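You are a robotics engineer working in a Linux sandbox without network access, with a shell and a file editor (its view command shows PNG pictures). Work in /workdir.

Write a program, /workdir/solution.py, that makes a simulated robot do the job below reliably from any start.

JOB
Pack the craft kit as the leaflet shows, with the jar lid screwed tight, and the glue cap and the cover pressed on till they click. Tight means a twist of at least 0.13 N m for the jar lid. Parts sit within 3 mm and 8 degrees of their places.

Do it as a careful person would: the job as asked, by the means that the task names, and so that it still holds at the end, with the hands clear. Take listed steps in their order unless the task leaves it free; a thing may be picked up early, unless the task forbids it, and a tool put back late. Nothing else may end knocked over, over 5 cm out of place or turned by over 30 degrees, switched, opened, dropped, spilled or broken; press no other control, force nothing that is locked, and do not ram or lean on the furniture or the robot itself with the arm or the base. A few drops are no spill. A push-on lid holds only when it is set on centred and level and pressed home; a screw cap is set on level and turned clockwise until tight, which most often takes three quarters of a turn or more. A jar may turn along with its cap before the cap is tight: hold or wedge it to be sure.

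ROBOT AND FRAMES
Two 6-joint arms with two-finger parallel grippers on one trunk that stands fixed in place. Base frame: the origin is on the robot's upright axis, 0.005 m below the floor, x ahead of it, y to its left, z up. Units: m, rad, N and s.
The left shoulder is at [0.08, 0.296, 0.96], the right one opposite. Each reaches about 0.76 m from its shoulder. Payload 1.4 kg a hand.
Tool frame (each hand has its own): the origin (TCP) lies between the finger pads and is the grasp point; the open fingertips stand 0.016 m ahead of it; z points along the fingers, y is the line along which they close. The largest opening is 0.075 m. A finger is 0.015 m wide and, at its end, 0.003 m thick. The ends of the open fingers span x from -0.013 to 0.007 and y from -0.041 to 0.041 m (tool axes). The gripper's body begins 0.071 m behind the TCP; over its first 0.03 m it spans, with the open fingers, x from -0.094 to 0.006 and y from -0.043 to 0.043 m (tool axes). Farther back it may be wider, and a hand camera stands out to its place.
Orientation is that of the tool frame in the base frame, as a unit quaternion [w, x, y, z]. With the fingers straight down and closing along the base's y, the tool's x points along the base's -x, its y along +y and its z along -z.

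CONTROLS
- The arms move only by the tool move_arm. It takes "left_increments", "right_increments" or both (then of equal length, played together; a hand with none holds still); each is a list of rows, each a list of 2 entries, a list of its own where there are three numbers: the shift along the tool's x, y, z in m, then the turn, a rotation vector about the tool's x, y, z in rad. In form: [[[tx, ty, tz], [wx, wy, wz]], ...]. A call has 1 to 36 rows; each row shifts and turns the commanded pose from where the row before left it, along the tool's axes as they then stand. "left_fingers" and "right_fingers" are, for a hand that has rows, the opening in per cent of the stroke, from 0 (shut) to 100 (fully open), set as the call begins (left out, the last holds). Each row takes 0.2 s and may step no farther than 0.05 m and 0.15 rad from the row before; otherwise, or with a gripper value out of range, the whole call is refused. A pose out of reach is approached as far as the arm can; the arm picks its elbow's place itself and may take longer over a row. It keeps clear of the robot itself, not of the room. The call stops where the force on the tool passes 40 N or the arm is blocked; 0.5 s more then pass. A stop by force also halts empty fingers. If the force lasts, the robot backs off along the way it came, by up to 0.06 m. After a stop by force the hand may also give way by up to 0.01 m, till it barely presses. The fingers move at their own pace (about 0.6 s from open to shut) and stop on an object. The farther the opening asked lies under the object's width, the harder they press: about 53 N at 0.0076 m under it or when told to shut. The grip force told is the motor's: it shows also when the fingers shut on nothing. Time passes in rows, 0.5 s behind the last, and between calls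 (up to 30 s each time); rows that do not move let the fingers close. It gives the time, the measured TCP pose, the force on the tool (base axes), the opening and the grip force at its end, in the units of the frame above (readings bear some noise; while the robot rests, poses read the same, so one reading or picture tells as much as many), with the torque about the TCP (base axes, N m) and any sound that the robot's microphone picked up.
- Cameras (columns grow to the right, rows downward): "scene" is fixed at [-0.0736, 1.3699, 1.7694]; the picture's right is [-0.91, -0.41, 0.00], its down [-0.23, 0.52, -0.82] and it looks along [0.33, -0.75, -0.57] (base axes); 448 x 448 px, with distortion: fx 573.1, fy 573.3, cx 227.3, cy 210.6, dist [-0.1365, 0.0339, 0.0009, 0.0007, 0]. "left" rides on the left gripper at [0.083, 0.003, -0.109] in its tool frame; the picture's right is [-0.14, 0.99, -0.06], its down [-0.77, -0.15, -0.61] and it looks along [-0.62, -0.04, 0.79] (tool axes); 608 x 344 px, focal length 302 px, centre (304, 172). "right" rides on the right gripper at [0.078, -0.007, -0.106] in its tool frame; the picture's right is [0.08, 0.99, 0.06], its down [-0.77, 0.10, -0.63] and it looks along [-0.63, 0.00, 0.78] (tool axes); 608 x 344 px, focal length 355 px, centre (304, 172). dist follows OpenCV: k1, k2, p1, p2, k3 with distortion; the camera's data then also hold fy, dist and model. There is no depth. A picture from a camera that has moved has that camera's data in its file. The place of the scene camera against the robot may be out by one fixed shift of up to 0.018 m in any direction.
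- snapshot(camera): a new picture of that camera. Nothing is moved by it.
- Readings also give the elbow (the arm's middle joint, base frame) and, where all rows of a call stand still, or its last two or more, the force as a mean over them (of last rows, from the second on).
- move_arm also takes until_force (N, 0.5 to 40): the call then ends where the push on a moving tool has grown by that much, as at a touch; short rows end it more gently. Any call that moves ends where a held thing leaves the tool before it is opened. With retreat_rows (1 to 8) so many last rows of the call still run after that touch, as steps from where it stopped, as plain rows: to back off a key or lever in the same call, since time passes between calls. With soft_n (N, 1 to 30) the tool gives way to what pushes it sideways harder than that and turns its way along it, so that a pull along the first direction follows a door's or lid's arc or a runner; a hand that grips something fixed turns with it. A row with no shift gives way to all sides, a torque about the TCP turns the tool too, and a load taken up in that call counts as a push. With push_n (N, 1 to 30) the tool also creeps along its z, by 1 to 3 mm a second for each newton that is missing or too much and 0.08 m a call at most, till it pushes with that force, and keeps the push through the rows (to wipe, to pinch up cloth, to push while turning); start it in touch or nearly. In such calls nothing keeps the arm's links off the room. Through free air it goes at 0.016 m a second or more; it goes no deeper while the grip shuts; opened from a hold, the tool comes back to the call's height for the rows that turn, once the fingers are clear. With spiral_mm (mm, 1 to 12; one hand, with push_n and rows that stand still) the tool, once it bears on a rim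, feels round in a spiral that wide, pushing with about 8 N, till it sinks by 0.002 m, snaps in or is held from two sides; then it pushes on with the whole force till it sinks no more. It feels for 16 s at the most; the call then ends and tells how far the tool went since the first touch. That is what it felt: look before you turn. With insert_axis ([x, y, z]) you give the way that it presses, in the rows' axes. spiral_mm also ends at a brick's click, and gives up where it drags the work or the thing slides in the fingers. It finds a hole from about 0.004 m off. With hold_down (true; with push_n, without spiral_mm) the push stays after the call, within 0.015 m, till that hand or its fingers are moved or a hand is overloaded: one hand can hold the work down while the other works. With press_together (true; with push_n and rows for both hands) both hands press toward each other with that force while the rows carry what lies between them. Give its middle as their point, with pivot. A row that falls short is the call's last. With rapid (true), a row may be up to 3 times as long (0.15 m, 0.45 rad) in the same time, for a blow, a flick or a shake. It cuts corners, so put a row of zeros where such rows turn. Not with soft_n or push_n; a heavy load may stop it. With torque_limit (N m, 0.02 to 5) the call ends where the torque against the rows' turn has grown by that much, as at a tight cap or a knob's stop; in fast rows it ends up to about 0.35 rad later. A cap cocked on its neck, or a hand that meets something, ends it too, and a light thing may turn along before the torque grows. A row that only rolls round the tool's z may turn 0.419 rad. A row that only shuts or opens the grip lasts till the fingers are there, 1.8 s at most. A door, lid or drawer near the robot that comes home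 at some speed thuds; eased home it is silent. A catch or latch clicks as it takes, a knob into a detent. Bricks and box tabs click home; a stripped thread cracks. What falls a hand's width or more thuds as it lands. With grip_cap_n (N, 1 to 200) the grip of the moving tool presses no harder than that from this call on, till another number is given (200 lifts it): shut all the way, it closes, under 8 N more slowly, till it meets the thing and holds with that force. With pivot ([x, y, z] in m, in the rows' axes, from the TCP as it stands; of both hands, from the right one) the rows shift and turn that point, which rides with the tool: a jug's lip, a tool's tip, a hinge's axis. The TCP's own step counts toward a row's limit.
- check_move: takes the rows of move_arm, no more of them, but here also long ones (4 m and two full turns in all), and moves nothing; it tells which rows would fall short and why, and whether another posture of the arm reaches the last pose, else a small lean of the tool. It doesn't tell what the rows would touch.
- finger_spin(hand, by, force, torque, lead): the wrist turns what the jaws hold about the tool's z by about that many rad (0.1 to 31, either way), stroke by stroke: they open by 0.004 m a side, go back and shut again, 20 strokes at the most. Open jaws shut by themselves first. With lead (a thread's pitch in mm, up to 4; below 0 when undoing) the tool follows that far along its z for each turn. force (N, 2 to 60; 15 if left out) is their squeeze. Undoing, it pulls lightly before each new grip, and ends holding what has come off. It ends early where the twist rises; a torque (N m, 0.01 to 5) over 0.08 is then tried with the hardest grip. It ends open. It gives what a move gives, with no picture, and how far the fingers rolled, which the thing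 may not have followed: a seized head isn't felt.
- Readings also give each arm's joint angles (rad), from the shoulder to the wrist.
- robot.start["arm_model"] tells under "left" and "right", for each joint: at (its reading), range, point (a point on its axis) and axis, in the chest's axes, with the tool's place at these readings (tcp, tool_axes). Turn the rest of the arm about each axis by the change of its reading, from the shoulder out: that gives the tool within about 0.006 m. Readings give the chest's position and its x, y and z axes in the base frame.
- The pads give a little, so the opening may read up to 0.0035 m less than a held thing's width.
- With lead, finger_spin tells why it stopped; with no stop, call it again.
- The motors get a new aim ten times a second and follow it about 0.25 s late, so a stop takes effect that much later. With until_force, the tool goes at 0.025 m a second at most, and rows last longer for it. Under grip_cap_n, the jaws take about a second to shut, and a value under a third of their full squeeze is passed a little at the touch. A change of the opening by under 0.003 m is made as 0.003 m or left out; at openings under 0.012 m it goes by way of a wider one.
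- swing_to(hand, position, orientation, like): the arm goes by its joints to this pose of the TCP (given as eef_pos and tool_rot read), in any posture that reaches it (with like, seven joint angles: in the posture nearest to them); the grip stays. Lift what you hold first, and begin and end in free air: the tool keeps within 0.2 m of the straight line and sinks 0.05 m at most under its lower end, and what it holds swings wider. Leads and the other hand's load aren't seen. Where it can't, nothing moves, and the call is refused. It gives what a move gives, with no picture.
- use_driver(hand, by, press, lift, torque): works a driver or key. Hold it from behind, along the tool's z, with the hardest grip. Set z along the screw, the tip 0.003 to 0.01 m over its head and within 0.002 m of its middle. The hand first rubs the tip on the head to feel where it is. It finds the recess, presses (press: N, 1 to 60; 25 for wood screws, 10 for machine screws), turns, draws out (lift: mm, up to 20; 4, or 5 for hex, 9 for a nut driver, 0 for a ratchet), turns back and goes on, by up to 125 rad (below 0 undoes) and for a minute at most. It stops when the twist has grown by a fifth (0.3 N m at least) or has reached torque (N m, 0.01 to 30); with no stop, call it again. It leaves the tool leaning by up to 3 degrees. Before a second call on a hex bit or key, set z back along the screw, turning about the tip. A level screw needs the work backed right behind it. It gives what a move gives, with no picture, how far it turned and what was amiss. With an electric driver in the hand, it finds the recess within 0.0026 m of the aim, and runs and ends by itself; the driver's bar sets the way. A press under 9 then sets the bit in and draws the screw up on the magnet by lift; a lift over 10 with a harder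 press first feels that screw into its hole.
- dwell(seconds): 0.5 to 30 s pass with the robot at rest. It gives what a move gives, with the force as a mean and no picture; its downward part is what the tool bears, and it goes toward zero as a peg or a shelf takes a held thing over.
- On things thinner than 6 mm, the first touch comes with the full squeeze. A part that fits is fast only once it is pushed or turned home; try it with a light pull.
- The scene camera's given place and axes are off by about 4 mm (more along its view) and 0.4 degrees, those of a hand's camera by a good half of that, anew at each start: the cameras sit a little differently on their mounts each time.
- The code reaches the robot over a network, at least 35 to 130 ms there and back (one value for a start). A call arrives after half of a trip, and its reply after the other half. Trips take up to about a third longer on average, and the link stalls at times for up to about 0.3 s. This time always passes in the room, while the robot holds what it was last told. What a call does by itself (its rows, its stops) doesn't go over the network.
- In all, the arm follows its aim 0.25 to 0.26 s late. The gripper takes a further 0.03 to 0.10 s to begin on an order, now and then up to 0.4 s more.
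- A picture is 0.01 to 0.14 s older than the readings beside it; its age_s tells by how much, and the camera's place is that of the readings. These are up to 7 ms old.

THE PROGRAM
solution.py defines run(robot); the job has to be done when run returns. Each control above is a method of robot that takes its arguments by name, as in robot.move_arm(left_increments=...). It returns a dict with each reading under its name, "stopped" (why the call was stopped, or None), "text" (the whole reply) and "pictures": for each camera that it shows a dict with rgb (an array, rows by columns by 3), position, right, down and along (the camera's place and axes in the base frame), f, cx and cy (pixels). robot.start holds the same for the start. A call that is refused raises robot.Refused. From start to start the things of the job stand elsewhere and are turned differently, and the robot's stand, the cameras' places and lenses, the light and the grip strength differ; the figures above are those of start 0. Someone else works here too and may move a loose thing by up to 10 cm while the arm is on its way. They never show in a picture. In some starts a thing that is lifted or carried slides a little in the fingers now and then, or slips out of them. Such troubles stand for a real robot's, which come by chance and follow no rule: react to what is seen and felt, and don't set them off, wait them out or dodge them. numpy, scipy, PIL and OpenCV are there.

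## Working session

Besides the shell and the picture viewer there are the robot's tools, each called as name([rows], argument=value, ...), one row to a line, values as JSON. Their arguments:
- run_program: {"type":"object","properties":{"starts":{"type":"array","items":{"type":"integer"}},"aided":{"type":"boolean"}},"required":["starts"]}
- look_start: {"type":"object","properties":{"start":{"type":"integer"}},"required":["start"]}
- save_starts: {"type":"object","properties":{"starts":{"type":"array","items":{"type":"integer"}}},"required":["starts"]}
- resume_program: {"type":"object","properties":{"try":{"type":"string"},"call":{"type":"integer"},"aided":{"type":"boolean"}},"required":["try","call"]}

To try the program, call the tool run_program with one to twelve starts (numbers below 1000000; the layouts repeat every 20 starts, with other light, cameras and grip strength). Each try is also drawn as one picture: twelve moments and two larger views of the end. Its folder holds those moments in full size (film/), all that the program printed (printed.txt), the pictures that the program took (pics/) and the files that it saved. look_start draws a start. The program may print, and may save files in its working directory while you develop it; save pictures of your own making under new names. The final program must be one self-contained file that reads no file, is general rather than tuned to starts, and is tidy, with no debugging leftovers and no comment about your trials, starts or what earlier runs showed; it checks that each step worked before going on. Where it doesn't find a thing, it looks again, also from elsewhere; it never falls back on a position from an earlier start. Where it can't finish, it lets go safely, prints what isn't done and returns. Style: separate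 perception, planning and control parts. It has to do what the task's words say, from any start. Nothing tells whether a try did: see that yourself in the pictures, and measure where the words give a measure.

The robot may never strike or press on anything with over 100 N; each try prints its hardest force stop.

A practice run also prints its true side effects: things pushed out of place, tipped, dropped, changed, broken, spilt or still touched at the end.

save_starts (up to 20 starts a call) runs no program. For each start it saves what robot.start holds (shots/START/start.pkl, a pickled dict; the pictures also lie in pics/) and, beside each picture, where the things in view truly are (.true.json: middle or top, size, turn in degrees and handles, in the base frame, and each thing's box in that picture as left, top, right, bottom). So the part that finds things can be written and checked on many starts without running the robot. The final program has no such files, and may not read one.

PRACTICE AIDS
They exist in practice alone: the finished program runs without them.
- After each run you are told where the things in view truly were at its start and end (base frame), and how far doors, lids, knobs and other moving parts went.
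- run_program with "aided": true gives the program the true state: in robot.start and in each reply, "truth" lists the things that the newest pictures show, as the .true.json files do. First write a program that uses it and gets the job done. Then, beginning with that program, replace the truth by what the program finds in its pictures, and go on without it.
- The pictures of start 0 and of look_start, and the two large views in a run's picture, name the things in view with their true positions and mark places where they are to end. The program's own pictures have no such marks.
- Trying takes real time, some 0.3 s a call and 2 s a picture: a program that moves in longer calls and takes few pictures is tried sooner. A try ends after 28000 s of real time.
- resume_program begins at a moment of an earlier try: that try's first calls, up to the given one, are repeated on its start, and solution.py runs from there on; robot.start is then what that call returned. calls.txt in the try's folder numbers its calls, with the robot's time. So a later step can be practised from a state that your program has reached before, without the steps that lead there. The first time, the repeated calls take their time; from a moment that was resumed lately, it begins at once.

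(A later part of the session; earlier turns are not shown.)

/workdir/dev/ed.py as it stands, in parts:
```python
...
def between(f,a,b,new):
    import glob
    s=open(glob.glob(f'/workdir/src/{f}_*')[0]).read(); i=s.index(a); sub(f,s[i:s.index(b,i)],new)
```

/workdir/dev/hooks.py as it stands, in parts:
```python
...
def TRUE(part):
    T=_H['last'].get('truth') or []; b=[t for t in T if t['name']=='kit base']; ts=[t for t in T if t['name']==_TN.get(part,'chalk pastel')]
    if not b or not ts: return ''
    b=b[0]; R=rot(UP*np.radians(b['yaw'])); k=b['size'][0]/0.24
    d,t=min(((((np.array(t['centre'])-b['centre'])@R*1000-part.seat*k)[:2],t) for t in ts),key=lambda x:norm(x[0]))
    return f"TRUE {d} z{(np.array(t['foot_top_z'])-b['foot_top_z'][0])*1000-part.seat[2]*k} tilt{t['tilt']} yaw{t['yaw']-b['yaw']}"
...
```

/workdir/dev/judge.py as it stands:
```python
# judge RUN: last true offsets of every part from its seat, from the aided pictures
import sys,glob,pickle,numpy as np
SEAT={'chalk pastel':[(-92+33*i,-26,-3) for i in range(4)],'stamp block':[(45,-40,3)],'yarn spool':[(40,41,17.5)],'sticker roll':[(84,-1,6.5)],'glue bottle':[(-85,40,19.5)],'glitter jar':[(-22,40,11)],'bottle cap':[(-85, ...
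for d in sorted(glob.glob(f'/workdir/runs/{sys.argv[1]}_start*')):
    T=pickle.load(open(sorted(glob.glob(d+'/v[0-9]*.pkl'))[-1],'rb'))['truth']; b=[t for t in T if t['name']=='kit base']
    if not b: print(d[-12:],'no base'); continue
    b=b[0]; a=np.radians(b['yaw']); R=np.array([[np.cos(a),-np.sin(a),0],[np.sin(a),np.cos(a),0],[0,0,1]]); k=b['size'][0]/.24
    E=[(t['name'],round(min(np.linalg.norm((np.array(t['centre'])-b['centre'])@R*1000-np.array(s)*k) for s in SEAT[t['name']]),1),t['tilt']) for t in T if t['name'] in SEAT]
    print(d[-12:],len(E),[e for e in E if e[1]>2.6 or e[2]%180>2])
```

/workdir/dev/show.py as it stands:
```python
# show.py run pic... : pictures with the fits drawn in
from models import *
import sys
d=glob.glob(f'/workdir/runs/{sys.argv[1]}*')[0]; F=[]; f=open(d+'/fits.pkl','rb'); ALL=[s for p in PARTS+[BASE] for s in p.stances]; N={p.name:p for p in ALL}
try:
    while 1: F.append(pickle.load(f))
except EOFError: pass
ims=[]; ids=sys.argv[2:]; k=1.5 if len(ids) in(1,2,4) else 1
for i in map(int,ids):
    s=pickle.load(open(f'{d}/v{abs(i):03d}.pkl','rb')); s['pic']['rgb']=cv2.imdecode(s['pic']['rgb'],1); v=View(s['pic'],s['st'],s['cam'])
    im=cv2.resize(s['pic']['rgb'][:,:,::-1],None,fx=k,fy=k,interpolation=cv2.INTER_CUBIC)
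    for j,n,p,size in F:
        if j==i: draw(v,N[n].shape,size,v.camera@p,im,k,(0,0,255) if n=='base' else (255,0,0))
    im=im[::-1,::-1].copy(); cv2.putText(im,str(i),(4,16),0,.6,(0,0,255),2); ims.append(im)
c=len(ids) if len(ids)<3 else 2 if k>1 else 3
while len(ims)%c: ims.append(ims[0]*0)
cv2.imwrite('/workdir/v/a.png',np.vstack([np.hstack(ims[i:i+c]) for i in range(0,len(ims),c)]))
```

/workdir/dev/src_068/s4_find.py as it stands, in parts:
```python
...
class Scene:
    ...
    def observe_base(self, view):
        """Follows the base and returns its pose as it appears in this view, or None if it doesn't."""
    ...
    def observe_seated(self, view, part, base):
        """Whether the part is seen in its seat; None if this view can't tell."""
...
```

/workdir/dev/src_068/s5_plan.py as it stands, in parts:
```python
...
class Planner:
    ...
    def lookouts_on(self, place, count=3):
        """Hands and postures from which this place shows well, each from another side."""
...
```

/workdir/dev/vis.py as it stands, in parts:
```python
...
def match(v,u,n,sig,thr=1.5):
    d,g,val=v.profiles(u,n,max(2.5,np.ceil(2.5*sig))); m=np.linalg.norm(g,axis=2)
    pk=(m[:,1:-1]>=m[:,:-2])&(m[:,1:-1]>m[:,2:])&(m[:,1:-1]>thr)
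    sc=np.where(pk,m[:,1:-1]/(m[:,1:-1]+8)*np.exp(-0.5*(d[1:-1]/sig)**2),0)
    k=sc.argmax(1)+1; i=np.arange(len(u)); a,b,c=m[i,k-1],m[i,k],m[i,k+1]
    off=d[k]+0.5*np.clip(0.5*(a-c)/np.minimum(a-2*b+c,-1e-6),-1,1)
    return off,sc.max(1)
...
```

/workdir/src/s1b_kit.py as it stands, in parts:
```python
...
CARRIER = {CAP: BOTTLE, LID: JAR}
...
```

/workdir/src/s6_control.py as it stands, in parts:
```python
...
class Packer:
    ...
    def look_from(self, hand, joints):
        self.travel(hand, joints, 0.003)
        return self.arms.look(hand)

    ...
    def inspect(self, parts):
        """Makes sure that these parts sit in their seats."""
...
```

run_program(starts=[341,342,345,346,350,352,354,355,357,358,359,372], aided=true)

```text
start 341: the program ran to its end; ended at 890 s after 585 calls; force stops 0; side effects: none; picture: runs/071_start341/film.png
truly, at the start (base frame, m): kit base middle [0.67, 0.086, 0.75], turned 104.0 degrees; chalk pastel middle [0.457, 0.024, 0.737], turned -156.0 degrees; chalk pastel middle [0.414, -0.068, 0.737], turned -64.0 degrees; chalk pastel middle [0.431, 0.273, 0.737], turned 19.0 degrees; chalk pastel middle [0.641, 0.495, 0.737], turned 26.0 degrees; glue bottle middle [0.596, 0.356, 0.759], turned -99.0 degrees; glitter jar middle [0.58, 0.266, 0.751], turned 36.0 degrees; yarn spool middle [0.401, 0.384, 0.75], turned -160.0 degrees; sticker roll middle [0.504, 0.316, 0.74], turned 36.0 degrees; stamp block middle [0.457, 0.208, 0.743], turned 38.0 degrees; bottle cap middle [0.442, 0.106, 0.74], turned -85.0 degrees; jar lid middle [0.383, -0.127, 0.736], turned -29.0 degrees; kit cover middle [0.582, -0.214, 0.778], turned 106.0 degrees; venus ball middle [0.447, 0.707, 0.756], turned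 -97.0 degrees; saturn ball middle [0.508, 0.712, 0.76], turned -86.0 degrees; neptune ball middle [0.412, 0.796, 0.758], turned -117.0 degrees
truly, at the end (base frame, m): kit base middle [0.428, 0.042, 0.75], turned 91.0 degrees; chalk pastel middle [0.454, -0.043, 0.747], turned 91.0 degrees; chalk pastel middle [0.454, -0.012, 0.747], turned -89.0 degrees; chalk pastel middle [0.454, 0.019, 0.747], turned 91.0 degrees; chalk pastel middle [0.452, 0.049, 0.747], turned -89.0 degrees; glue bottle middle [0.392, -0.038, 0.768], turned -147.0 degrees; glitter jar middle [0.391, 0.021, 0.76], turned 106.0 degrees; yarn spool middle [0.389, 0.079, 0.766], turned 158.0 degrees; sticker roll middle [0.427, 0.121, 0.756], turned 13.0 degrees; stamp block middle [0.464, 0.085, 0.753], turned 1.0 degrees; bottle cap middle [0.392, -0.038, 0.792], turned -103.0 degrees; jar lid middle [0.391, 0.021, 0.778], turned 78.0 degrees; kit cover middle [0.428, 0.042, 0.783], turned 92.0 degrees
the arm doesn't reach

start 342: the program ran to its end; ended at 938 s after 631 calls; force stops 0; side effects: none; picture: runs/071_start342/film.png
truly, at the start (base frame, m): kit base middle [0.583, -0.236, 0.753], turned -96.0 degrees; chalk pastel middle [0.593, 0.182, 0.741], turned 132.0 degrees; chalk pastel middle [0.376, -0.089, 0.741], turned 176.0 degrees; chalk pastel middle [0.589, 0.271, 0.741], turned -14.0 degrees; chalk pastel middle [0.503, -0.015, 0.741], turned -39.0 degrees; glue bottle middle [0.431, -0.175, 0.762], turned -92.0 degrees; glitter jar middle [0.491, 0.155, 0.754], turned 180.0 degrees; yarn spool middle [0.392, -0.269, 0.754], turned 132.0 degrees; sticker roll middle [0.714, -0.361, 0.743], turned -72.0 degrees; stamp block middle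 [0.472, 0.047, 0.746], turned 129.0 degrees; bottle cap middle [0.68, -0.081, 0.743], turned 85.0 degrees; jar lid middle [0.415, -0.388, 0.739], turned 176.0 degrees; kit cover middle [0.477, -0.506, 0.782], turned -12.0 degrees; venus ball middle [0.533, 0.451, 0.759], turned -104.0 degrees; saturn ball middle [0.594, 0.457, 0.763], turned -97.0 degrees; mercury ball middle [0.624, 0.544, 0.757], turned -144.0 degrees
truly, at the end (base frame, m): kit base middle [0.448, -0.282, 0.753], turned -84.0 degrees; chalk pastel middle [0.414, -0.198, 0.75], turned 96.0 degrees; chalk pastel middle [0.417, -0.229, 0.75], turned 96.0 degrees; chalk pastel middle [0.421, -0.26, 0.75], turned -84.0 degrees; chalk pastel middle [0.425, -0.291, 0.75], turned -84.0 degrees; glue bottle middle [0.477, -0.197, 0.772], turned -106.0 degrees; glitter jar middle [0.484, -0.257, 0.764], turned 125.0 degrees; yarn spool middle [0.491, -0.316, 0.77], turned 128.0 degrees; sticker roll middle [0.457, -0.361, 0.759], turned -139.0 degrees; stamp block middle [0.416, -0.328, 0.756], turned 96.0 degrees; bottle cap middle [0.477, -0.197, 0.796], turned 63.0 degrees; jar lid middle [0.484, -0.257, 0.782], turned 17.0 degrees; kit cover middle [0.448, -0.282, 0.787], turned -84.0 degrees
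the base has moved

start 345: the program ran to its end; ended at 764 s after 506 calls; force stops 0; side effects: none; picture: runs/071_start345/film.png
truly, at the start (base frame, m): kit base middle [0.503, -0.013, 0.752], turned -167.0 degrees; chalk pastel middle [0.327, 0.002, 0.74], turned 116.0 degrees; chalk pastel middle [0.429, -0.195, 0.74], turned -124.0 degrees; chalk pastel middle [0.343, 0.072, 0.74], turned -122.0 degrees; chalk pastel middle [0.299, 0.201, 0.74], turned 121.0 degrees; glue bottle middle [0.387, 0.363, 0.761], turned 113.0 degrees; glitter jar middle [0.646, -0.13, 0.753], turned 131.0 degrees; yarn spool middle [0.627, 0.141, 0.752], turned 134.0 degrees; sticker roll middle [0.533, 0.372, 0.742], turned -45.0 degrees; stamp block middle [0.422, 0.1, 0.745], turned 132.0 degrees; bottle cap middle [0.531, -0.225, 0.742], turned -46.0 degrees; jar lid middle [0.497, -0.134, 0.738], turned -4.0 degrees; kit cover middle [0.602, -0.323, 0.781], turned -137.0 degrees
truly, at the end (base frame, m): kit base middle [0.404, -0.034, 0.752], turned -169.0 degrees; chalk pastel middle [0.485, 0.007, 0.749], turned 11.0 degrees; chalk pastel middle [0.454, 0.001, 0.749], turned 11.0 degrees; chalk pastel middle [0.423, -0.005, 0.749], turned -169.0 degrees; chalk pastel middle [0.392, -0.011, 0.749], turned 11.0 degrees; glue bottle middle [0.491, -0.056, 0.771], turned 60.0 degrees; glitter jar middle [0.432, -0.067, 0.763], turned 133.0 degrees; yarn spool middle [0.374, -0.079, 0.769], turned 79.0 degrees; sticker roll middle [0.325, -0.047, 0.758], turned -127.0 degrees; stamp block middle [0.354, -0.005, 0.755], turned -169.0 degrees; bottle cap middle [0.491, -0.056, 0.795], turned 148.0 degrees; jar lid middle [0.432, -0.067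, 0.781], turned 175.0 degrees; kit cover middle [0.404, -0.034, 0.786], turned -169.0 degrees
the stamp has moved

start 346: the program ran to its end; ended at 839 s after 534 calls; force stops 0; side effects: none; picture: runs/071_start346/film.png
truly, at the start (base frame, m): kit base middle [0.497, 0.026, 0.767], turned -136.0 degrees; chalk pastel middle [0.522, 0.196, 0.755], turned 6.0 degrees; chalk pastel middle [0.388, 0.413, 0.755], turned -123.0 degrees; chalk pastel middle [0.361, 0.239, 0.755], turned 172.0 degrees; chalk pastel middle [0.287, -0.067, 0.755], turned -83.0 degrees; glue bottle middle [0.362, -0.269, 0.776], turned 129.0 degrees; glitter jar middle [0.347, 0.14, 0.768], turned -109.0 degrees; yarn spool middle [0.608, 0.163, 0.768], turned 56.0 degrees; sticker roll middle [0.406, -0.213, 0.757], turned -19.0 degrees; stamp block middle [0.591, 0.311, 0.761], turned -56.0 degrees; bottle cap middle [0.46, 0.188, 0.757], turned -178.0 degrees; jar lid middle [0.267, 0.385, 0.753], turned 83.0 degrees; kit cover middle [0.564, -0.295, 0.795], turned 141.0 degrees
truly, at the end (base frame, m): kit base middle [0.391, -0.053, 0.767], turned -134.0 degrees; chalk pastel middle [0.432, 0.025, 0.764], turned 46.0 degrees; chalk pastel middle [0.411, 0.003, 0.764], turned -134.0 degrees; chalk pastel middle [0.39, -0.02, 0.764], turned -134.0 degrees; chalk pastel middle [0.369, -0.041, 0.764], turned -133.0 degrees; glue bottle middle [0.472, -0.022, 0.785], turned 149.0 degrees; glitter jar middle [0.432, -0.065, 0.777], turned 100.0 degrees; yarn spool middle [0.392, -0.106, 0.783], turned 2.0 degrees; sticker roll middle [0.337, -0.109, 0.773], turned 43.0 degrees; stamp block middle [0.335, -0.058, 0.77], turned -134.0 degrees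; bottle cap middle [0.472, -0.022, 0.809], turned 159.0 degrees; jar lid middle [0.432, -0.065, 0.795], turned 34.0 degrees; kit cover middle [0.391, -0.053, 0.8], turned -134.0 degrees
the base has moved

start 350: the program ran to its end; ended at 851 s after 566 calls; force stops 0; side effects: none; picture: runs/071_start350/film.png
truly, at the start (base frame, m): kit base middle [0.517, -0.05, 0.762], turned -91.0 degrees; chalk pastel middle [0.369, -0.134, 0.75], turned 132.0 degrees; chalk pastel middle [0.333, -0.265, 0.75], turned -46.0 degrees; chalk pastel middle [0.486, 0.182, 0.75], turned 173.0 degrees; chalk pastel middle [0.635, -0.148, 0.75], turned -28.0 degrees; glue bottle middle [0.386, -0.432, 0.772], turned 36.0 degrees; glitter jar middle [0.646, -0.056, 0.763], turned -103.0 degrees; yarn spool middle [0.406, 0.261, 0.763], turned -49.0 degrees; sticker roll middle [0.357, -0.062, 0.752], turned 43.0 degrees; stamp block middle [0.417, 0.079, 0.756], turned 46.0 degrees; bottle cap middle [0.431, -0.273, 0.752], turned 143.0 degrees; jar lid middle [0.343, 0.035, 0.748], turned 124.0 degrees; kit cover middle [0.623, -0.411, 0.792], turned -122.0 degrees
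truly, at the end (base frame, m): kit base middle [0.455, -0.25, 0.762], turned -105.0 degrees; chalk pastel middle [0.454, -0.158, 0.759], turned 75.0 degrees; chalk pastel middle [0.446, -0.189, 0.759], turned -105.0 degrees; chalk pastel middle [0.438, -0.22, 0.759], turned 75.0 degrees; chalk pastel middle [0.429, -0.251, 0.759], turned -105.0 degrees; glue bottle middle [0.514, -0.181, 0.781], turned 70.0 degrees; glitter jar middle [0.497, -0.239, 0.773], turned 174.0 degrees; yarn spool middle [0.483, -0.297, 0.779], turned -109.0 degrees; sticker roll middle [0.433, -0.327, 0.769], turned -91.0 degrees; stamp block middle [0.407, -0.283, 0.765], turned -15.0 degrees; bottle cap middle [0.514, -0.181, 0.806], turned 146.0 degrees; jar lid middle [0.497, -0.239, 0.792], turned -147.0 degrees; kit cover middle [0.455, -0.25, 0.797], turned 75.0 degrees; venus ball middle [0.453, 0.546, 0.768], turned -85.0 degrees
the stamp has moved

start 352: the program ran to its end; ended at 879 s after 578 calls; force stops 1, the hardest at 44 N; side effects: none; picture: runs/071_start352/film.png
truly, at the start (base frame, m): kit base middle [0.462, -0.082, 0.768], turned -94.0 degrees; chalk pastel middle [0.323, -0.348, 0.756], turned -103.0 degrees; chalk pastel middle [0.313, -0.595, 0.756], turned 42.0 degrees; chalk pastel middle [0.597, -0.133, 0.756], turned 115.0 degrees; chalk pastel middle [0.474, -0.286, 0.756], turned 84.0 degrees; glue bottle middle [0.611, -0.296, 0.777], turned 109.0 degrees; glitter jar middle [0.337, -0.213, 0.769], turned 169.0 degrees; yarn spool middle [0.304, -0.438, 0.768], turned 131.0 degrees; sticker roll middle [0.613, 0.052, 0.758], turned -138.0 degrees; stamp block middle [0.302, 0.038, 0.761], turned 143.0 degrees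; bottle cap middle [0.342, -0.046, 0.758], turned -63.0 degrees; jar lid middle [0.408, 0.195, 0.754], turned 52.0 degrees; kit cover middle [0.496, -0.453, 0.796], turned -110.0 degrees
truly, at the end (base frame, m): kit base middle [0.38, -0.085, 0.768], turned -108.0 degrees; chalk pastel middle [0.383, 0.003, 0.765], turned -108.0 degrees; chalk pastel middle [0.374, -0.026, 0.765], turned 72.0 degrees; chalk pastel middle [0.364, -0.055, 0.765], turned 72.0 degrees; chalk pastel middle [0.355, -0.085, 0.765], turned 72.0 degrees; glue bottle middle [0.44, -0.021, 0.786], turned 140.0 degrees; glitter jar middle [0.421, -0.076, 0.778], turned 85.0 degrees; yarn spool middle [0.404, -0.132, 0.784], turned -175.0 degrees; sticker roll middle [0.354, -0.159, 0.774], turned -175.0 degrees; stamp block middle [0.332, -0.115, 0.77], turned 162.0 degrees; bottle cap middle [0.44, -0.021, 0.81], turned -131.0 degrees; jar lid middle [0.421, -0.076, 0.796], turned 4.0 degrees; kit cover middle [0.38, -0.085, 0.801], turned -108.0 degrees
stopped in row 4 (right hand): the force on the tool passed its limit at 44 N (the readings are from after the stop); the commanded pose is now the measured one

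start 354: the program ran to its end; ended at 917 s after 584 calls; force stops 0; side effects: none; picture: runs/071_start354/film.png
truly, at the start (base frame, m): kit base middle [0.523, 0.056, 0.764], turned -79.0 degrees; chalk pastel middle [0.697, 0.106, 0.751], turned 3.0 degrees; chalk pastel middle [0.486, -0.156, 0.751], turned -30.0 degrees; chalk pastel middle [0.671, 0.267, 0.751], turned 14.0 degrees; chalk pastel middle [0.443, 0.333, 0.751], turned -59.0 degrees; glue bottle middle [0.365, 0.337, 0.773], turned -33.0 degrees; glitter jar middle [0.482, 0.202, 0.765], turned -79.0 degrees; yarn spool middle [0.385, 0.199, 0.764], turned -137.0 degrees; sticker roll middle [0.546, 0.275, 0.753], turned -34.0 degrees; stamp block middle [0.503, -0.348, 0.757], turned -153.0 degrees; bottle cap middle [0.373, 0.103, 0.753], turned -172.0 degrees; jar lid middle [0.713, 0.019, 0.749], turned -48.0 degrees; kit cover middle [0.684, -0.294, 0.793], turned -69.0 degrees
truly, at the end (base frame, m): kit base middle [0.412, 0.059, 0.764], turned -83.0 degrees; chalk pastel middle [0.376, 0.146, 0.761], turned -83.0 degrees; chalk pastel middle [0.38, 0.113, 0.761], turned -83.0 degrees; chalk pastel middle [0.384, 0.081, 0.761], turned -83.0 degrees; chalk pastel middle [0.388, 0.049, 0.761], turned -83.0 degrees; glue bottle middle [0.441, 0.147, 0.783], turned -34.0 degrees; glitter jar middle [0.447, 0.086, 0.774], turned -161.0 degrees; yarn spool middle [0.456, 0.026, 0.781], turned -124.0 degrees; sticker roll middle [0.42, -0.022, 0.77], turned -97.0 degrees; stamp block middle [0.379, 0.01, 0.767], turned -83.0 degrees; bottle cap middle [0.441, 0.147, 0.808], turned -167.0 degrees; jar lid middle [0.447, 0.086, 0.793], turned -133.0 degrees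; kit cover middle [0.412, 0.059, 0.798], turned 97.0 degrees
the cover isn't where it was

start 355: the program ran to its end; ended at 880 s after 572 calls; force stops 0; side effects: none; picture: runs/071_start355/film.png
truly, at the start (base frame, m): kit base middle [0.473, -0.04, 0.763], turned -86.0 degrees; chalk pastel middle [0.429, 0.267, 0.751], turned 172.0 degrees; chalk pastel middle [0.662, 0.132, 0.751], turned -119.0 degrees; chalk pastel middle [0.586, 0.252, 0.751], turned -133.0 degrees; chalk pastel middle [0.658, 0.336, 0.751], turned -97.0 degrees; glue bottle middle [0.294, -0.264, 0.773], turned 129.0 degrees; glitter jar middle [0.604, 0.084, 0.764], turned 111.0 degrees; yarn spool middle [0.605, -0.008, 0.764], turned -65.0 degrees; sticker roll middle [0.361, 0.267, 0.753], turned 143.0 degrees; stamp block middle [0.295, -0.306, 0.757], turned -86.0 degrees; bottle cap middle [0.524, 0.323, 0.753], turned 45.0 degrees; jar lid middle [0.293, -0.078, 0.749], turned -137.0 degrees; kit cover middle [0.465, -0.301, 0.793], turned 177.0 degrees
truly, at the end (base frame, m): kit base middle [0.394, 0.02, 0.763], turned -74.0 degrees; chalk pastel middle [0.345, 0.098, 0.76], turned 106.0 degrees; chalk pastel middle [0.354, 0.067, 0.76], turned -74.0 degrees; chalk pastel middle [0.363, 0.037, 0.76], turned -74.0 degrees; chalk pastel middle [0.372, 0.006, 0.76], turned -74.0 degrees; glue bottle middle [0.408, 0.11, 0.782], turned 113.0 degrees; glitter jar middle [0.424, 0.052, 0.774], turned 33.0 degrees; yarn spool middle [0.442, -0.006, 0.78], turned -86.0 degrees; sticker roll middle [0.415, -0.058, 0.77], turned 72.0 degrees; stamp block middle [0.37, -0.033, 0.766], turned -164.0 degrees; bottle cap middle [0.408, 0.11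, 0.807], turned 42.0 degrees; jar lid middle [0.424, 0.052, 0.793], turned 18.0 degrees; kit cover middle [0.394, 0.02, 0.798], turned -73.0 degrees
the grey chalk has moved

start 357: the program ran to its end; ended at 700 s after 465 calls; force stops 0; side effects: none; picture: runs/071_start357/film.png
truly, at the start (base frame, m): kit base middle [0.405, -0.135, 0.763], turned -83.0 degrees; chalk pastel middle [0.211, -0.072, 0.75], turned 46.0 degrees; chalk pastel middle [0.429, 0.109, 0.75], turned 60.0 degrees; chalk pastel middle [0.486, 0.098, 0.75], turned 154.0 degrees; chalk pastel middle [0.537, -0.041, 0.75], turned -38.0 degrees; glue bottle middle [0.231, 0.193, 0.772], turned 124.0 degrees; glitter jar middle [0.318, 0.166, 0.764], turned 92.0 degrees; yarn spool middle [0.207, -0.23, 0.763], turned -139.0 degrees; sticker roll middle [0.379, 0.026, 0.753], turned 156.0 degrees; stamp block middle [0.538, -0.135, 0.756], turned -2.0 degrees; bottle cap middle [0.252, 0.08, 0.753], turned -135.0 degrees; jar lid middle [0.293, -0.189, 0.749], turned 83.0 degrees; kit cover middle [0.39, -0.448, 0.792], turned -41.0 degrees
truly, at the end (base frame, m): kit base middle [0.415, -0.139, 0.763], turned -83.0 degrees; chalk pastel middle [0.38, -0.054, 0.76], turned 97.0 degrees; chalk pastel middle [0.383, -0.086, 0.76], turned -83.0 degrees; chalk pastel middle [0.388, -0.117, 0.76], turned 97.0 degrees; chalk pastel middle [0.392, -0.149, 0.76], turned -83.0 degrees; glue bottle middle [0.444, -0.053, 0.782], turned -124.0 degrees; glitter jar middle [0.452, -0.114, 0.774], turned 9.0 degrees; yarn spool middle [0.459, -0.173, 0.78], turned -88.0 degrees; sticker roll middle [0.424, -0.219, 0.769], turned 45.0 degrees; stamp block middle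 [0.383, -0.186, 0.766], turned 7.0 degrees; bottle cap middle [0.444, -0.053, 0.806], turned -176.0 degrees; jar lid middle [0.452, -0.114, 0.792], turned -10.0 degrees; kit cover middle [0.415, -0.139, 0.797], turned 97.0 degrees; saturn ball middle [0.375, 0.469, 0.773], turned -101.0 degrees; jupiter ball middle [0.481, 0.478, 0.778], turned -91.0 degrees; earth ball middle [0.462, 0.539, 0.77], turned -92.0 degrees
the yellow chalk has moved

start 358: the program ran to its end; ended at 969 s after 599 calls; force stops 0; side effects: none; picture: runs/071_start358/film.png
truly, at the start (base frame, m): kit base middle [0.495, 0.14, 0.764], turned -37.0 degrees; chalk pastel middle [0.691, 0.133, 0.752], turned 119.0 degrees; chalk pastel middle [0.515, -0.231, 0.752], turned -118.0 degrees; chalk pastel middle [0.71, 0.017, 0.752], turned 36.0 degrees; chalk pastel middle [0.546, -0.111, 0.752], turned -164.0 degrees; glue bottle middle [0.352, 0.333, 0.774], turned -147.0 degrees; glitter jar middle [0.401, 0.057, 0.765], turned -148.0 degrees; yarn spool middle [0.456, -0.136, 0.765], turned -21.0 degrees; sticker roll middle [0.276, 0.159, 0.754], turned -147.0 degrees; stamp block middle [0.387, -0.032, 0.758], turned -8.0 degrees; bottle cap middle [0.274, 0.329, 0.754], turned -119.0 degrees; jar lid middle [0.18, 0.225, 0.75], turned -131.0 degrees; kit cover middle [0.747, -0.151, 0.794], turned -171.0 degrees
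truly, at the end (base frame, m): kit base middle [0.394, 0.026, 0.764], turned -51.0 degrees; chalk pastel middle [0.319, 0.079, 0.761], turned 129.0 degrees; chalk pastel middle [0.339, 0.054, 0.761], turned -51.0 degrees; chalk pastel middle [0.36, 0.029, 0.761], turned 129.0 degrees; chalk pastel middle [0.38, 0.004, 0.761], turned -51.0 degrees; glue bottle middle [0.373, 0.115, 0.783], turned -146.0 degrees; glitter jar middle [0.412, 0.067, 0.775], turned 131.0 degrees; yarn spool middle [0.451, 0.021, 0.782], turned 0.0 degrees; sticker roll middle [0.446, -0.038, 0.771], turned -134.0 degrees; stamp block middle [0.393, -0.033, 0.767], turned -51.0 degrees; bottle cap middle [0.373, 0.115, 0.808], turned -115.0 degrees; jar lid middle [0.412, 0.067, 0.794], turned 75.0 degrees; kit cover middle [0.394, 0.026, 0.799], turned -51.0 degrees

start 359: the program ran to its end; ended at 726 s after 473 calls; force stops 0; side effects: none; picture: runs/071_start359/film.png
truly, at the start (base frame, m): kit base middle [0.441, 0.102, 0.765], turned -70.0 degrees; chalk pastel middle [0.368, 0.263, 0.752], turned 29.0 degrees; chalk pastel middle [0.416, 0.511, 0.752], turned -107.0 degrees; chalk pastel middle [0.303, -0.129, 0.752], turned -38.0 degrees; chalk pastel middle [0.469, 0.26, 0.752], turned 100.0 degrees; glue bottle middle [0.314, 0.391, 0.774], turned -76.0 degrees; glitter jar middle [0.307, 0.25, 0.766], turned 115.0 degrees; yarn spool middle [0.582, 0.01, 0.765], turned 80.0 degrees; sticker roll middle [0.3, 0.12, 0.754], turned 131.0 degrees; stamp block middle [0.328, -0.333, 0.758], turned -83.0 degrees; bottle cap middle [0.242, 0.428, 0.754], turned -82.0 degrees; jar lid middle [0.441, 0.362, 0.75], turned 143.0 degrees; kit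 cover middle [0.52, -0.209, 0.794], turned 79.0 degrees; venus ball middle [0.345, 0.707, 0.77], turned -88.0 degrees; jupiter ball middle [0.511, 0.69, 0.779], turned -73.0 degrees; saturn ball middle [0.459, 0.753, 0.774], turned -51.0 degrees
truly, at the end (base frame, m): kit base middle [0.381, 0.047, 0.765], turned -72.0 degrees; chalk pastel middle [0.33, 0.123, 0.762], turned 108.0 degrees; chalk pastel middle [0.34, 0.093, 0.762], turned -72.0 degrees; chalk pastel middle [0.35, 0.062, 0.762], turned -72.0 degrees; chalk pastel middle [0.36, 0.032, 0.762], turned 108.0 degrees; glue bottle middle [0.392, 0.137, 0.783], turned -130.0 degrees; glitter jar middle [0.411, 0.079, 0.775], turned 137.0 degrees; yarn spool middle [0.43, 0.023, 0.781], turned 68.0 degrees; sticker roll middle [0.405, -0.03, 0.771], turned -39.0 degrees; stamp block middle [0.359, -0.006, 0.767], turned 18.0 degrees; bottle cap middle [0.392, 0.137, 0.808], turned -85.0 degrees; jar lid middle [0.411, 0.079, 0.794], turned -172.0 degrees; kit cover middle [0.381, 0.047, 0.799], turned 108.0 degrees

start 372: the program ran to its end; ended at 808 s after 534 calls; force stops 0; side effects: none; picture: runs/071_start372/film.png
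truly, at the start (base frame, m): kit base middle [0.462, -0.082, 0.768], turned -94.0 degrees; chalk pastel middle [0.323, -0.348, 0.756], turned -103.0 degrees; chalk pastel middle [0.313, -0.595, 0.756], turned 42.0 degrees; chalk pastel middle [0.597, -0.133, 0.756], turned 115.0 degrees; chalk pastel middle [0.474, -0.286, 0.756], turned 84.0 degrees; glue bottle middle [0.611, -0.296, 0.777], turned 109.0 degrees; glitter jar middle [0.337, -0.213, 0.769], turned 169.0 degrees; yarn spool middle [0.304, -0.438, 0.768], turned 131.0 degrees; sticker roll middle [0.613, 0.052, 0.758], turned -138.0 degrees; stamp block middle [0.302, 0.038, 0.761], turned 143.0 degrees; bottle cap middle [0.342, -0.046, 0.758], turned -63.0 degrees; jar lid middle [0.408, 0.195, 0.754], turned 52.0 degrees; kit cover middle [0.496, -0.453, 0.796], turned -110.0 degrees
truly, at the end (base frame, m): kit base middle [0.382, -0.086, 0.768], turned -107.0 degrees; chalk pastel middle [0.384, 0.003, 0.765], turned -107.0 degrees; chalk pastel middle [0.375, -0.027, 0.765], turned 73.0 degrees; chalk pastel middle [0.366, -0.056, 0.765], turned 73.0 degrees; chalk pastel middle [0.358, -0.086, 0.765], turned 73.0 degrees; glue bottle middle [0.441, -0.021, 0.786], turned 152.0 degrees; glitter jar middle [0.423, -0.076, 0.778], turned 42.0 degrees; yarn spool middle [0.408, -0.132, 0.784], turned -174.0 degrees; sticker roll middle [0.359, -0.16, 0.774], turned -179.0 degrees; stamp block middle [0.335, -0.116, 0.77], turned 163.0 degrees; bottle cap middle [0.441, -0.021, 0.81], turned -98.0 degrees; jar lid middle [0.423, -0.076, 0.796], turned -31.0 degrees; kit cover middle [0.382, -0.086, 0.801], turned 74.0 degrees; saturn ball middle [0.538, 0.405, 0.778], turned -120.0 degrees
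```

```bash
cd /workdir; python dev/judge.py 071; for f in runs/071_*/log.txt; do echo "$(echo $f | cut -c10-17) $(awk '/^MOVE/{p=($3=="spool"&&$4=="seat")} p&&/gaugeS/' $f | sed -E 's/.*TRUE//; s/yaw.*//; s/ +/ /g' | tr '\n' '|')"; done; n=$(grep -n "passed its limit" runs/071_start352/log.txt | head -1 | cut -d: -f1); W=170 dev/ctx 071_start352 $((n-22)),$((n+30)) lid; grep -B6 "arm doesn't reach" runs/071_start341/log.txt | cut -c1-150
```

```text
071_start341 12 []
071_start342 12 []
071_start345 12 []
071_start346 12 []
071_start350 12 []
071_start352 12 []
071_start354 12 []
071_start355 12 []
071_start357 12 []
071_start358 12 []
071_start359 12 []
071_start372 12 []
start341  [-0.4 0.9] z[13.9 53.9] tilt0 | [ 0.5 -0.1] z[-0.1 39.9] tilt0 |
start342  [-0.9 0.2] z[14.8 54.8] tilt0 | [-0.9 0.2] z[-0.2 39.8] tilt0 |
start345  [-0.4 -0.3] z[15.7 55.7] tilt0 | [-0.2 0.7] z[ 0.7 40.7] tilt0 |
start346  [0.3 0.7] z[20.2 59.2] tilt0 | [0.3 0.7] z[ 0.2 39.2] tilt0 |
start350  [ 0.5 -0.2] z[15.6 56.6] tilt0 | [ 0.5 -0.2] z[-0.4 40.6] tilt0 |
start352  [-0.4 1.1] z[16.1 56.1] tilt1 | [-0.2 0.2] z[ 0.1 40.1] tilt0 |
start354  [ 0.8 -0.9] z[16.3 57.3] tilt0 | [0.9 0.1] z[ 0.3 42.3] tilt0 |
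start355  [-0.3 0.1] z[17.5 57.5] tilt0 | [-0.1 1.1] z[ 0.5 41.5] tilt0 |
start357  [-0.6 0. ] z[15.6 56.6] tilt0 | [-0.7 -1. ] z[ 0.6 40.6] tilt0 |
start358  [-0.7 -0.5] z[15.4 57.4] tilt1 | [-0. 0.2] z[ 0.4 41.4] tilt0 |
start359  [ 0.4 -0.6] z[15.6 56.6] tilt1 | [-0.5 -0.3] z[-0.4 40.6] tilt0 |
start372  [ 0.5 -0.5] z[15.1 55.1] tilt0 | [0.2 0.5] z[ 0.1 40.1] tilt0 |
 #480 move r n3 t728.9 [420.5 -77.9 807.8] F [1.3 0.8 0.5] Mz -0.01 o 0.0335 {'grip_cap_n': 200} 
 #481 move r n5 t730.5 [420.1 -77.6 807. ] F [-3.1 -2.4 6.6] Mz 0.0 o 0.0335 
 #482 move r n5 t732.0 [419.6 -77.3 806.2] F [-3.2 -1. 10.4] Mz 0.02 o 0.0335 
 #483 move r n5 t733.6 [419.4 -77.2 805.8] F [ 0.9 1.3 16.9] Mz 0.02 o 0.0335 
 #484 move r n5 t735.1 [419.6 -77.2 806.1] F [-2.9 -2.2 13. ] Mz 0.0 o 0.0335 
 !#485 move r n24 t736.2 [420.5 -79. 808. ] F [4.1 3.2 4.1] Mz -0.04 o 0.0335 {'torque_limit': 0.05} stopped in row 3 (right hand): the torque grew by the amount asked; t
 torque stopped in row 3 (right hand): the torque grew by the amount asked; the commanded pose is now the measured one
 #486 move r n5 t737.8 [420.4 -78.7 806.6] F [-3.1 -1.3 6.8] Mz -0.02 o 0.0335 
 #487 move r n5 t739.3 [420. -78.8 806.1] F [-1.1 -1.7 12.8] Mz -0.04 o 0.0335 
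 #488 move r n5 t740.9 [419.6 -78.9 805.1] F [ 1.9 0.8 21.7] Mz -0.02 o 0.0335 
 #489 move r n5 t742.5 [419.3 -79.4 803.9] F [ 0.6 0.5 25.6] Mz -0.04 o 0.0335 
 #490 move r n5 t744.0 [418.2 -80.4 801.7] F [ 0.7 0.1 26.6] Mz 0.02 o 0.0335 
 #491 move r n5 t745.6 [416.6 -80.4 798.9] F [-1.4 -0.1 28.8] Mz 0.03 o 0.0335 
 #492 move r n5 t747.1 [416.5 -81.1 797.7] F [-0.2 0.8 35.3] Mz 0.04 o 0.0335 
 !#493 move r n24 t748.2 [420.9 -80.7 805.6] F [ 1.4 3.2 14.4] Mz -0.04 o 0.0335 {'torque_limit': 0.17} stopped in row 3 (right hand): the torque grew by the amount asked
 torque stopped in row 3 (right hand): the torque grew by the amount asked; the commanded pose is now the measured one
 #494 move r n5 t749.7 [420.9 -80.6 804.8] F [-1.7 1. 17.8] Mz 0.05 o 0.0335 
 #495 move r n5 t751.3 [419.7 -80.9 803.5] F [ 0.6 2.1 25.1] Mz -0.01 o 0.0335 
 #496 move r n5 t752.8 [418.8 -82.1 802. ] F [-0.4 3.7 29.7] Mz -0.02 o 0.0335 
 #497 move r n5 t754.4 [417.6 -82.2 799.3] F [ 0.9 1.2 30.5] Mz 0.05 o 0.0335 
 #498 move r n5 t755.9 [417.4 -82.7 798. ] F [-0.1 1.8 26.5] Mz 0.01 o 0.0335 
 #499 move r n5 t757.5 [417.3 -83.1 797.5] F [-1. 1.5 30.6] Mz 0.06 o 0.0335 
 !#500 move r n5 t758.7 [420.6 -82.2 805.3] F [-2.4 0.8 12.4] Mz 0.01 o 0.0335  | stopped in row 4 (right hand): the force on the tool passed its limit at 44 N (the readi
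SETBACK stopped in row 4 (right hand): the force on the tool passed its limit at 44 N (the readings are from after the stop); the commanded pose is now the measured one
 !#501 move r n5 t760.2 [420.9 -82.6 806.4] F [-3.3 -1.3 6.9] Mz -0.03 o 0.0335 
 !#502 move r n5 t761.8 [421.2 -83. 807.3] F [-0.4 1.2 3.9] Mz -0.01 o 0.0335 
 !#503 move r n2 t763.4 [419.8 -84.8 807.2] F [-3.5 -2.3 -0.3] Mz -0.02 o 0.0495 
 !#504 move r n8 t765.5 [418.4 -85.3 844.8] F [ 0.5 -0.2 -0.9] Mz 0.01 o 0.0495 
 !#505 move r n21 t770.4 [358. -44.4 937.7] F [-0.4 0.2 -1.6] Mz 0.01 o 0.0035 
 fit 151 jar lid q0.71 c0.95 sh0.73 n89 [ 0.8 -0.7 -0.3 -2.6 -1. -0. ]
 fit 151 jar lid q0.68 c0.95 sh0.74 n91 [ 0.4 -0.2 -0. -0. -0. -0. ]
 DOUBT glitter jar False TRUE [0.7 0.3] z[ 0.6 40.6] tilt0 yaw204.0
 !#507 move r n11 t773.6 [346.7 -80.7 939.3] F [-0.5 -0.3 -0.1] Mz -0.04 o 0.0035 
 DOUBT glitter jar False TRUE [0.7 0.3] z[ 0.6 40.6] tilt0 yaw204.0
 !#509 move r n11 t776.7 [ 367.7 -111.7 935.7] F [-0.2 0.6 1.2] Mz 0.02 o 0.0035 
MOVE @510 jar lid screw right lean0 w37 cost-2.0 [426.7 -72. ] [426.7 -72. ] cpu100
 !#511 move r n7 t779.0 [419.7 -79.6 833.3] F [-2.4 -1.1 1.5] Mz 0.05 o 0.05 
  #203 move l n3 t308.2 [648.3 500.8 767.8] F [-5.8 -1.7  0.4] Mz -0.01 o 0.0616 {'grip_cap_n': 25} 
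  #204 pic 74
    fit 74 pink chalk q0.75 c0.01 sh0.76 n162 [ 5.1  2.5  5.1 -0.   0.1  0. ]
    fit 74 pink chalk q0.75 c0.01 sh0.76 n162 [ 0.1  0.  -0.1 -0.   0.1  0. ]
    fit 74 pink chalk q0.76 c0.01 sh0.76 n162 [ 0.   0.   0.  -0.   0.1  0. ]
  #205 move l n2 t309.5 [646.9 500.3 764.9] F [ 6.1  2.7 -0.9] Mz 0.0 o 0.0746  
SETBACK the arm doesn't reach
```

```bash
cd /workdir && n=$(grep -n "passed its limit" runs/071_start352/log.txt | head -1 | cut -d: -f1); sed -n "$n,$((n+40))p" runs/071_start352/log.txt | grep -E "glitter|seated|DOUBT" | cut -c1-120; sed -n 337,362p src/s4_find.py; for f in runs/0[4-7]*/log.txt; do awk -v f=$(echo $f | cut -c6-17) '/^MOVE/{m=$3" "$4" "$5} /(seated|DOUBT) glitter jar/&&m~/screw/{s=s" "$4} END{if(s)print f,s}' $f; done; cd dev; python show.py 071_start352 151 152 153
```

```text
 seated jar lid True TRUE [0.7 0.3] z[ 0.8 10.8] tilt0 yaw123.0
    fit 151 glitter jar q0.56 c0.60 sh1.00 n106 [ 0.3 -0.6  4.1 -1.  -0.8 -0. ]
    fit 151 glitter jar q0.50 c0.60 sh1.00 n105 [ 1.4 -1.3  0.1  0.   0.   0. ]
 DOUBT glitter jar False TRUE [0.7 0.3] z[ 0.6 40.6] tilt0 yaw204.0
    fit 152 glitter jar q0.56 c0.60 sh1.00 n109 [ 0.5 -0.6  3.8 -0.4 -1.2 -0. ]
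    fit 152 glitter jar q0.50 c0.60 sh1.00 n108 [ 1.8 -0.5  0.1 -0.   0.  -0. ]
 DOUBT glitter jar False TRUE [0.7 0.3] z[ 0.6 40.6] tilt0 yaw204.0
    fit 153 glitter jar q0.48 c0.60 sh1.00 n116 [-0.2 -0.7 -1.3 -2.4  2.6  0. ]
    fit 153 glitter jar q0.48 c0.60 sh1.00 n111 [ 1.1  0.3  0.  -0.   0.   0. ]
 seated glitter jar True TRUE [0.7 0.3] z[ 0.6 40.6] tilt0 yaw204.0
    def observe_seated(self, view, part, base):
        """Whether the part is seen in its seat; None if this view can't tell."""
        seat, group = base @ frame(part.seat * self.size), self.in_kit(part)
        hidden_by = self.in_front(view, part, seat)
        free = Sighting(view, part, self.size, seat, IN_SEAT, hidden_by, 12, group=group)
        if free.share < 0.4 or free.count < 25:
            return None
        flush = Sighting(view, part, self.size, seat, LEVEL_IN_SEAT, hidden_by, group=group)
        off = inverse(seat) @ free.pose
        highest = apply(off, part.shape.rim * self.size)[:, 2].max() - 0.0035 * (part is LID and part not in self.fast)
        askew = norm(off[:2, 3]) > 0.0028 or off[2, 3] < -0.0035 or highest > 0.0033 or tilt_of(off) > 0.13
        close = norm((seat - view.camera)[:3, 3]) < 0.22 and part not in FASTENED
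        if askew and close and free.quality > max(flush.quality + 0.035, 0.65):
            self.unseat(part, free.pose)
            return False
        best = flush if askew else free
        if best.quality < max(free.quality - 0.05, self.SEEN) or best.score < (0.14 if best.quality > 0.65 else 0.22):
            return False
        if best.score < 0.33:
            return None
        if part not in FASTENED:
            off = inverse(seat) @ flush.pose
            self.seated[part] = part.seat + np.r_[np.clip(off[:2, 3] / self.size, -0.8, 0.8), 0]
        return True

    def _overlooked(self, part, pose):
064_start282  True
066_start301  False True
071_start352  False False True
```

View /workdir/v/a.png

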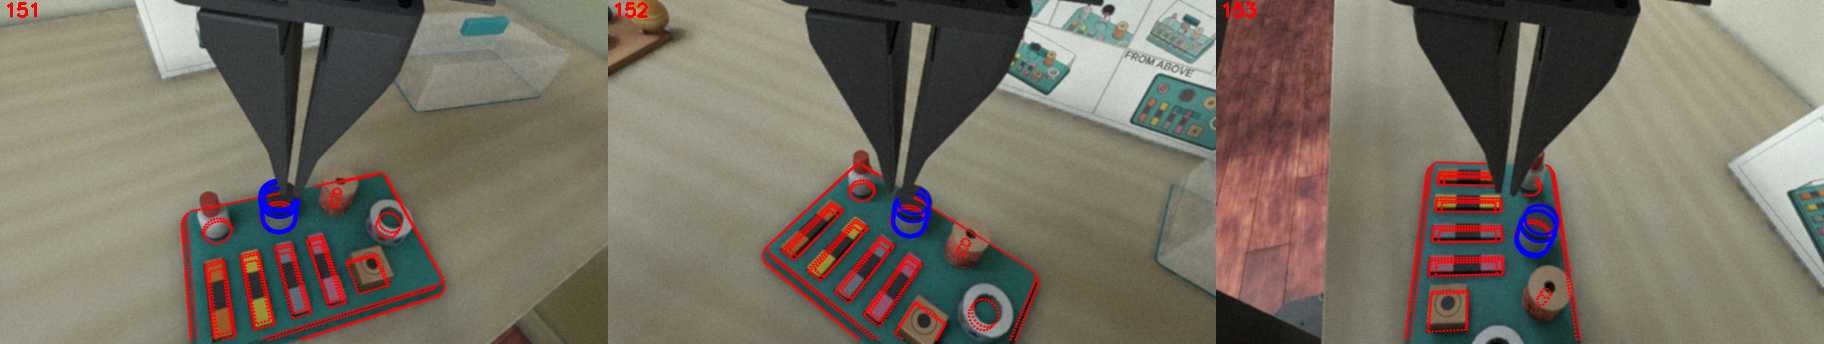

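```bash
cd /workdir/dev && cat > e_.py <<'EOF'
from ed import *
between('s6','    def inspect(self, parts):','        for part in wrong:','''    def inspect(self, parts):
        """Makes sure that these parts sit in their seats. A cap or lid that does vouches for what is under it."""
        scene, doubts, sure = self.scene, dict.fromkeys(parts, 0), set()
        for hand, joints in self.planner.lookouts_on(self.calibration.base[:3, 3]):
            view = self.look_from(hand, joints)
            base = scene.observe_base(view)
            for part in parts if base is not None else ():
                verdict = part in sure or scene.observe_seated(view, part, base)
                doubts[part] += verdict is False
                if verdict:
                    sure |= {part, CARRIER.get(part, part)}
            if sure.issuperset(parts):
                return
        wrong = [part for part in parts if part not in sure and doubts[part] > 1]
''')
EOF
python e_.py; sed -n 212,232p ../src/s6_control.py; cat > t_doubt.py <<'EOF'
import glob,re,collections,numpy as np
tot=collections.Counter()
for f in sorted(glob.glob('/workdir/runs/06[467]_*/log.txt')+glob.glob('/workdir/runs/07[1-9]_*/log.txt')):
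    run=collections.defaultdict(list); mv=''
    for l in open(f):
        if l.startswith('MOVE'): mv=' '.join(l.split()[2:5])
        m=re.match(r' (seated|DOUBT) (.*?) (True|False|None) (?:TRUE \[(.*?)\] z\[(.*?)\] tilt(\d+))?',l)
        if not m: continue
        tot[m[2].split()[-1],m[3]]+=1
        if m[3]=='True':
            if len(run[m[2]])>1: print(f[14:26],m[2],run[m[2]],'after',mv)
            run[m[2]]=[]
        else: run[m[2]].append(m[3][0]+('' if m[4] and np.hypot(*map(float,m[4].split()))<2.5 and int(m[6])<4 else '!'))
print(sorted(tot.items()))
EOF
python t_doubt.py; cat ../runs/06[467]_*/log.txt ../runs/071_*/log.txt | grep SETBACK | cut -c1-70 | sed -E 's/(orange|yellow|grey|pink) chalk/chalk/; s/row [0-9]+//' | sort | uniq -c | sort -rn
```

```text
    def inspect(self, parts):
        """Makes sure that these parts sit in their seats. A cap or lid that does vouches for what is under it."""
        scene, doubts, sure = self.scene, dict.fromkeys(parts, 0), set()
        for hand, joints in self.planner.lookouts_on(self.calibration.base[:3, 3]):
            view = self.look_from(hand, joints)
            base = scene.observe_base(view)
            for part in parts if base is not None else ():
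                verdict = part in sure or scene.observe_seated(view, part, base)
                doubts[part] += verdict is False
                if verdict:
                    sure |= {part, CARRIER.get(part, part)}
            if sure.issuperset(parts):
                return
        wrong = [part for part in parts if part not in sure and doubts[part] > 1]
        for part in wrong:
            scene.lose(part, scene.seat(part))
        if wrong:
            raise Setback(f"the {wrong[0].name} isn't in its seat")

    # ---- taking and leaving

064_start278 grey chalk ['N!', 'N!', 'N!', 'N!'] after grey chalk seat
064_start281 glue cap ['N', 'N'] after jar lid screw
064_start281 glue cap ['N', 'N'] after cover seat right
064_start283 yellow chalk ['F!', 'N!'] after yellow chalk seat
064_start284 sticker roll ['N!', 'N!'] after sticker roll seat
066_start297 sticker roll ['F!', 'N!'] after sticker roll seat
066_start297 orange chalk ['N', 'N'] after jar lid screw
066_start297 yellow chalk ['N', 'N'] after jar lid screw
066_start298 grey chalk ['F!', 'F!'] after grey chalk seat
066_start298 spool ['N', 'N'] after cover relay right
066_start300 glitter jar ['N!', 'N!'] after glitter jar seat
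067_start312 spool ['F!', 'F!', 'F!', 'F!', 'F!', 'F!'] after spool seat right
067_start314 grey chalk ['F!', 'F!'] after grey chalk seat
067_start318 grey chalk ['N!', 'N!', 'N!', 'N!'] after grey chalk seat
071_start352 glitter jar ['F', 'F'] after jar lid screw
071_start357 orange chalk ['N', 'N'] after jar lid screw
071_start357 yellow chalk ['N', 'N'] after jar lid screw
071_start358 grey chalk ['N!', 'N!'] after grey chalk seat
[(('bottle', 'None'), 1), (('bottle', 'True'), 49), (('cap', 'None'), 15), (('cap', 'True'), 51), (('chalk', 'False'), 11), (('chalk', 'None'), 51), (('chalk', 'True'), 395), (('jar', 'False'), 3), (('jar', 'None'), 2), (('jar', 'True'), 53), (('lid', 'False'), 3), (('lid', 'None'), 4), (('lid', 'True'), 338), (('roll', 'False'), 3), (('roll', 'None'), 10), (('roll', 'True'), 99), (('spool', 'False'), 7), (('spool', 'None'), 5), (('spool', 'True'), 99), (('stamp', 'True'), 99)]
      5 SETBACK the chalk isn't where it was
      4 SETBACK the base has moved
      3 SETBACK the stamp has moved
      3 SETBACK the cover has moved
      3 SETBACK the chalk has moved
      2 SETBACK the spool has moved
      2 SETBACK the glitter jar has moved
      2 SETBACK the chalk didn't come along 0
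      2 SETBACK the arm doesn't reach
      2 SETBACK stopped in  (right hand): the held thing left the tool; t
      2 SETBACK stopped in  (right hand): the force on the tool passed it
      2 SETBACK lost sight of the spool or its seat
      2 SETBACK lost sight of the chalk or its seat
      1 SETBACK the sticker roll sits askew
      1 SETBACK the sticker roll has moved 0
      1 SETBACK the spool isn't where it was
      1 SETBACK the spool isn't in its seat
      1 SETBACK the jar lid isn't where it was
      1 SETBACK the jar lid has slipped out
      1 SETBACK the jar lid has moved
      1 SETBACK the hand doesn't get to its place
      1 SETBACK the glue cap has moved 0
      1 SETBACK the glue cap has moved
      1 SETBACK the glitter jar isn't where it was
      1 SETBACK the cover isn't where it was
      1 SETBACK stopped in  (left hand): the held thing left the tool; th
      1 SETBACK stopped in  (left hand): the force on the tool passed its
```

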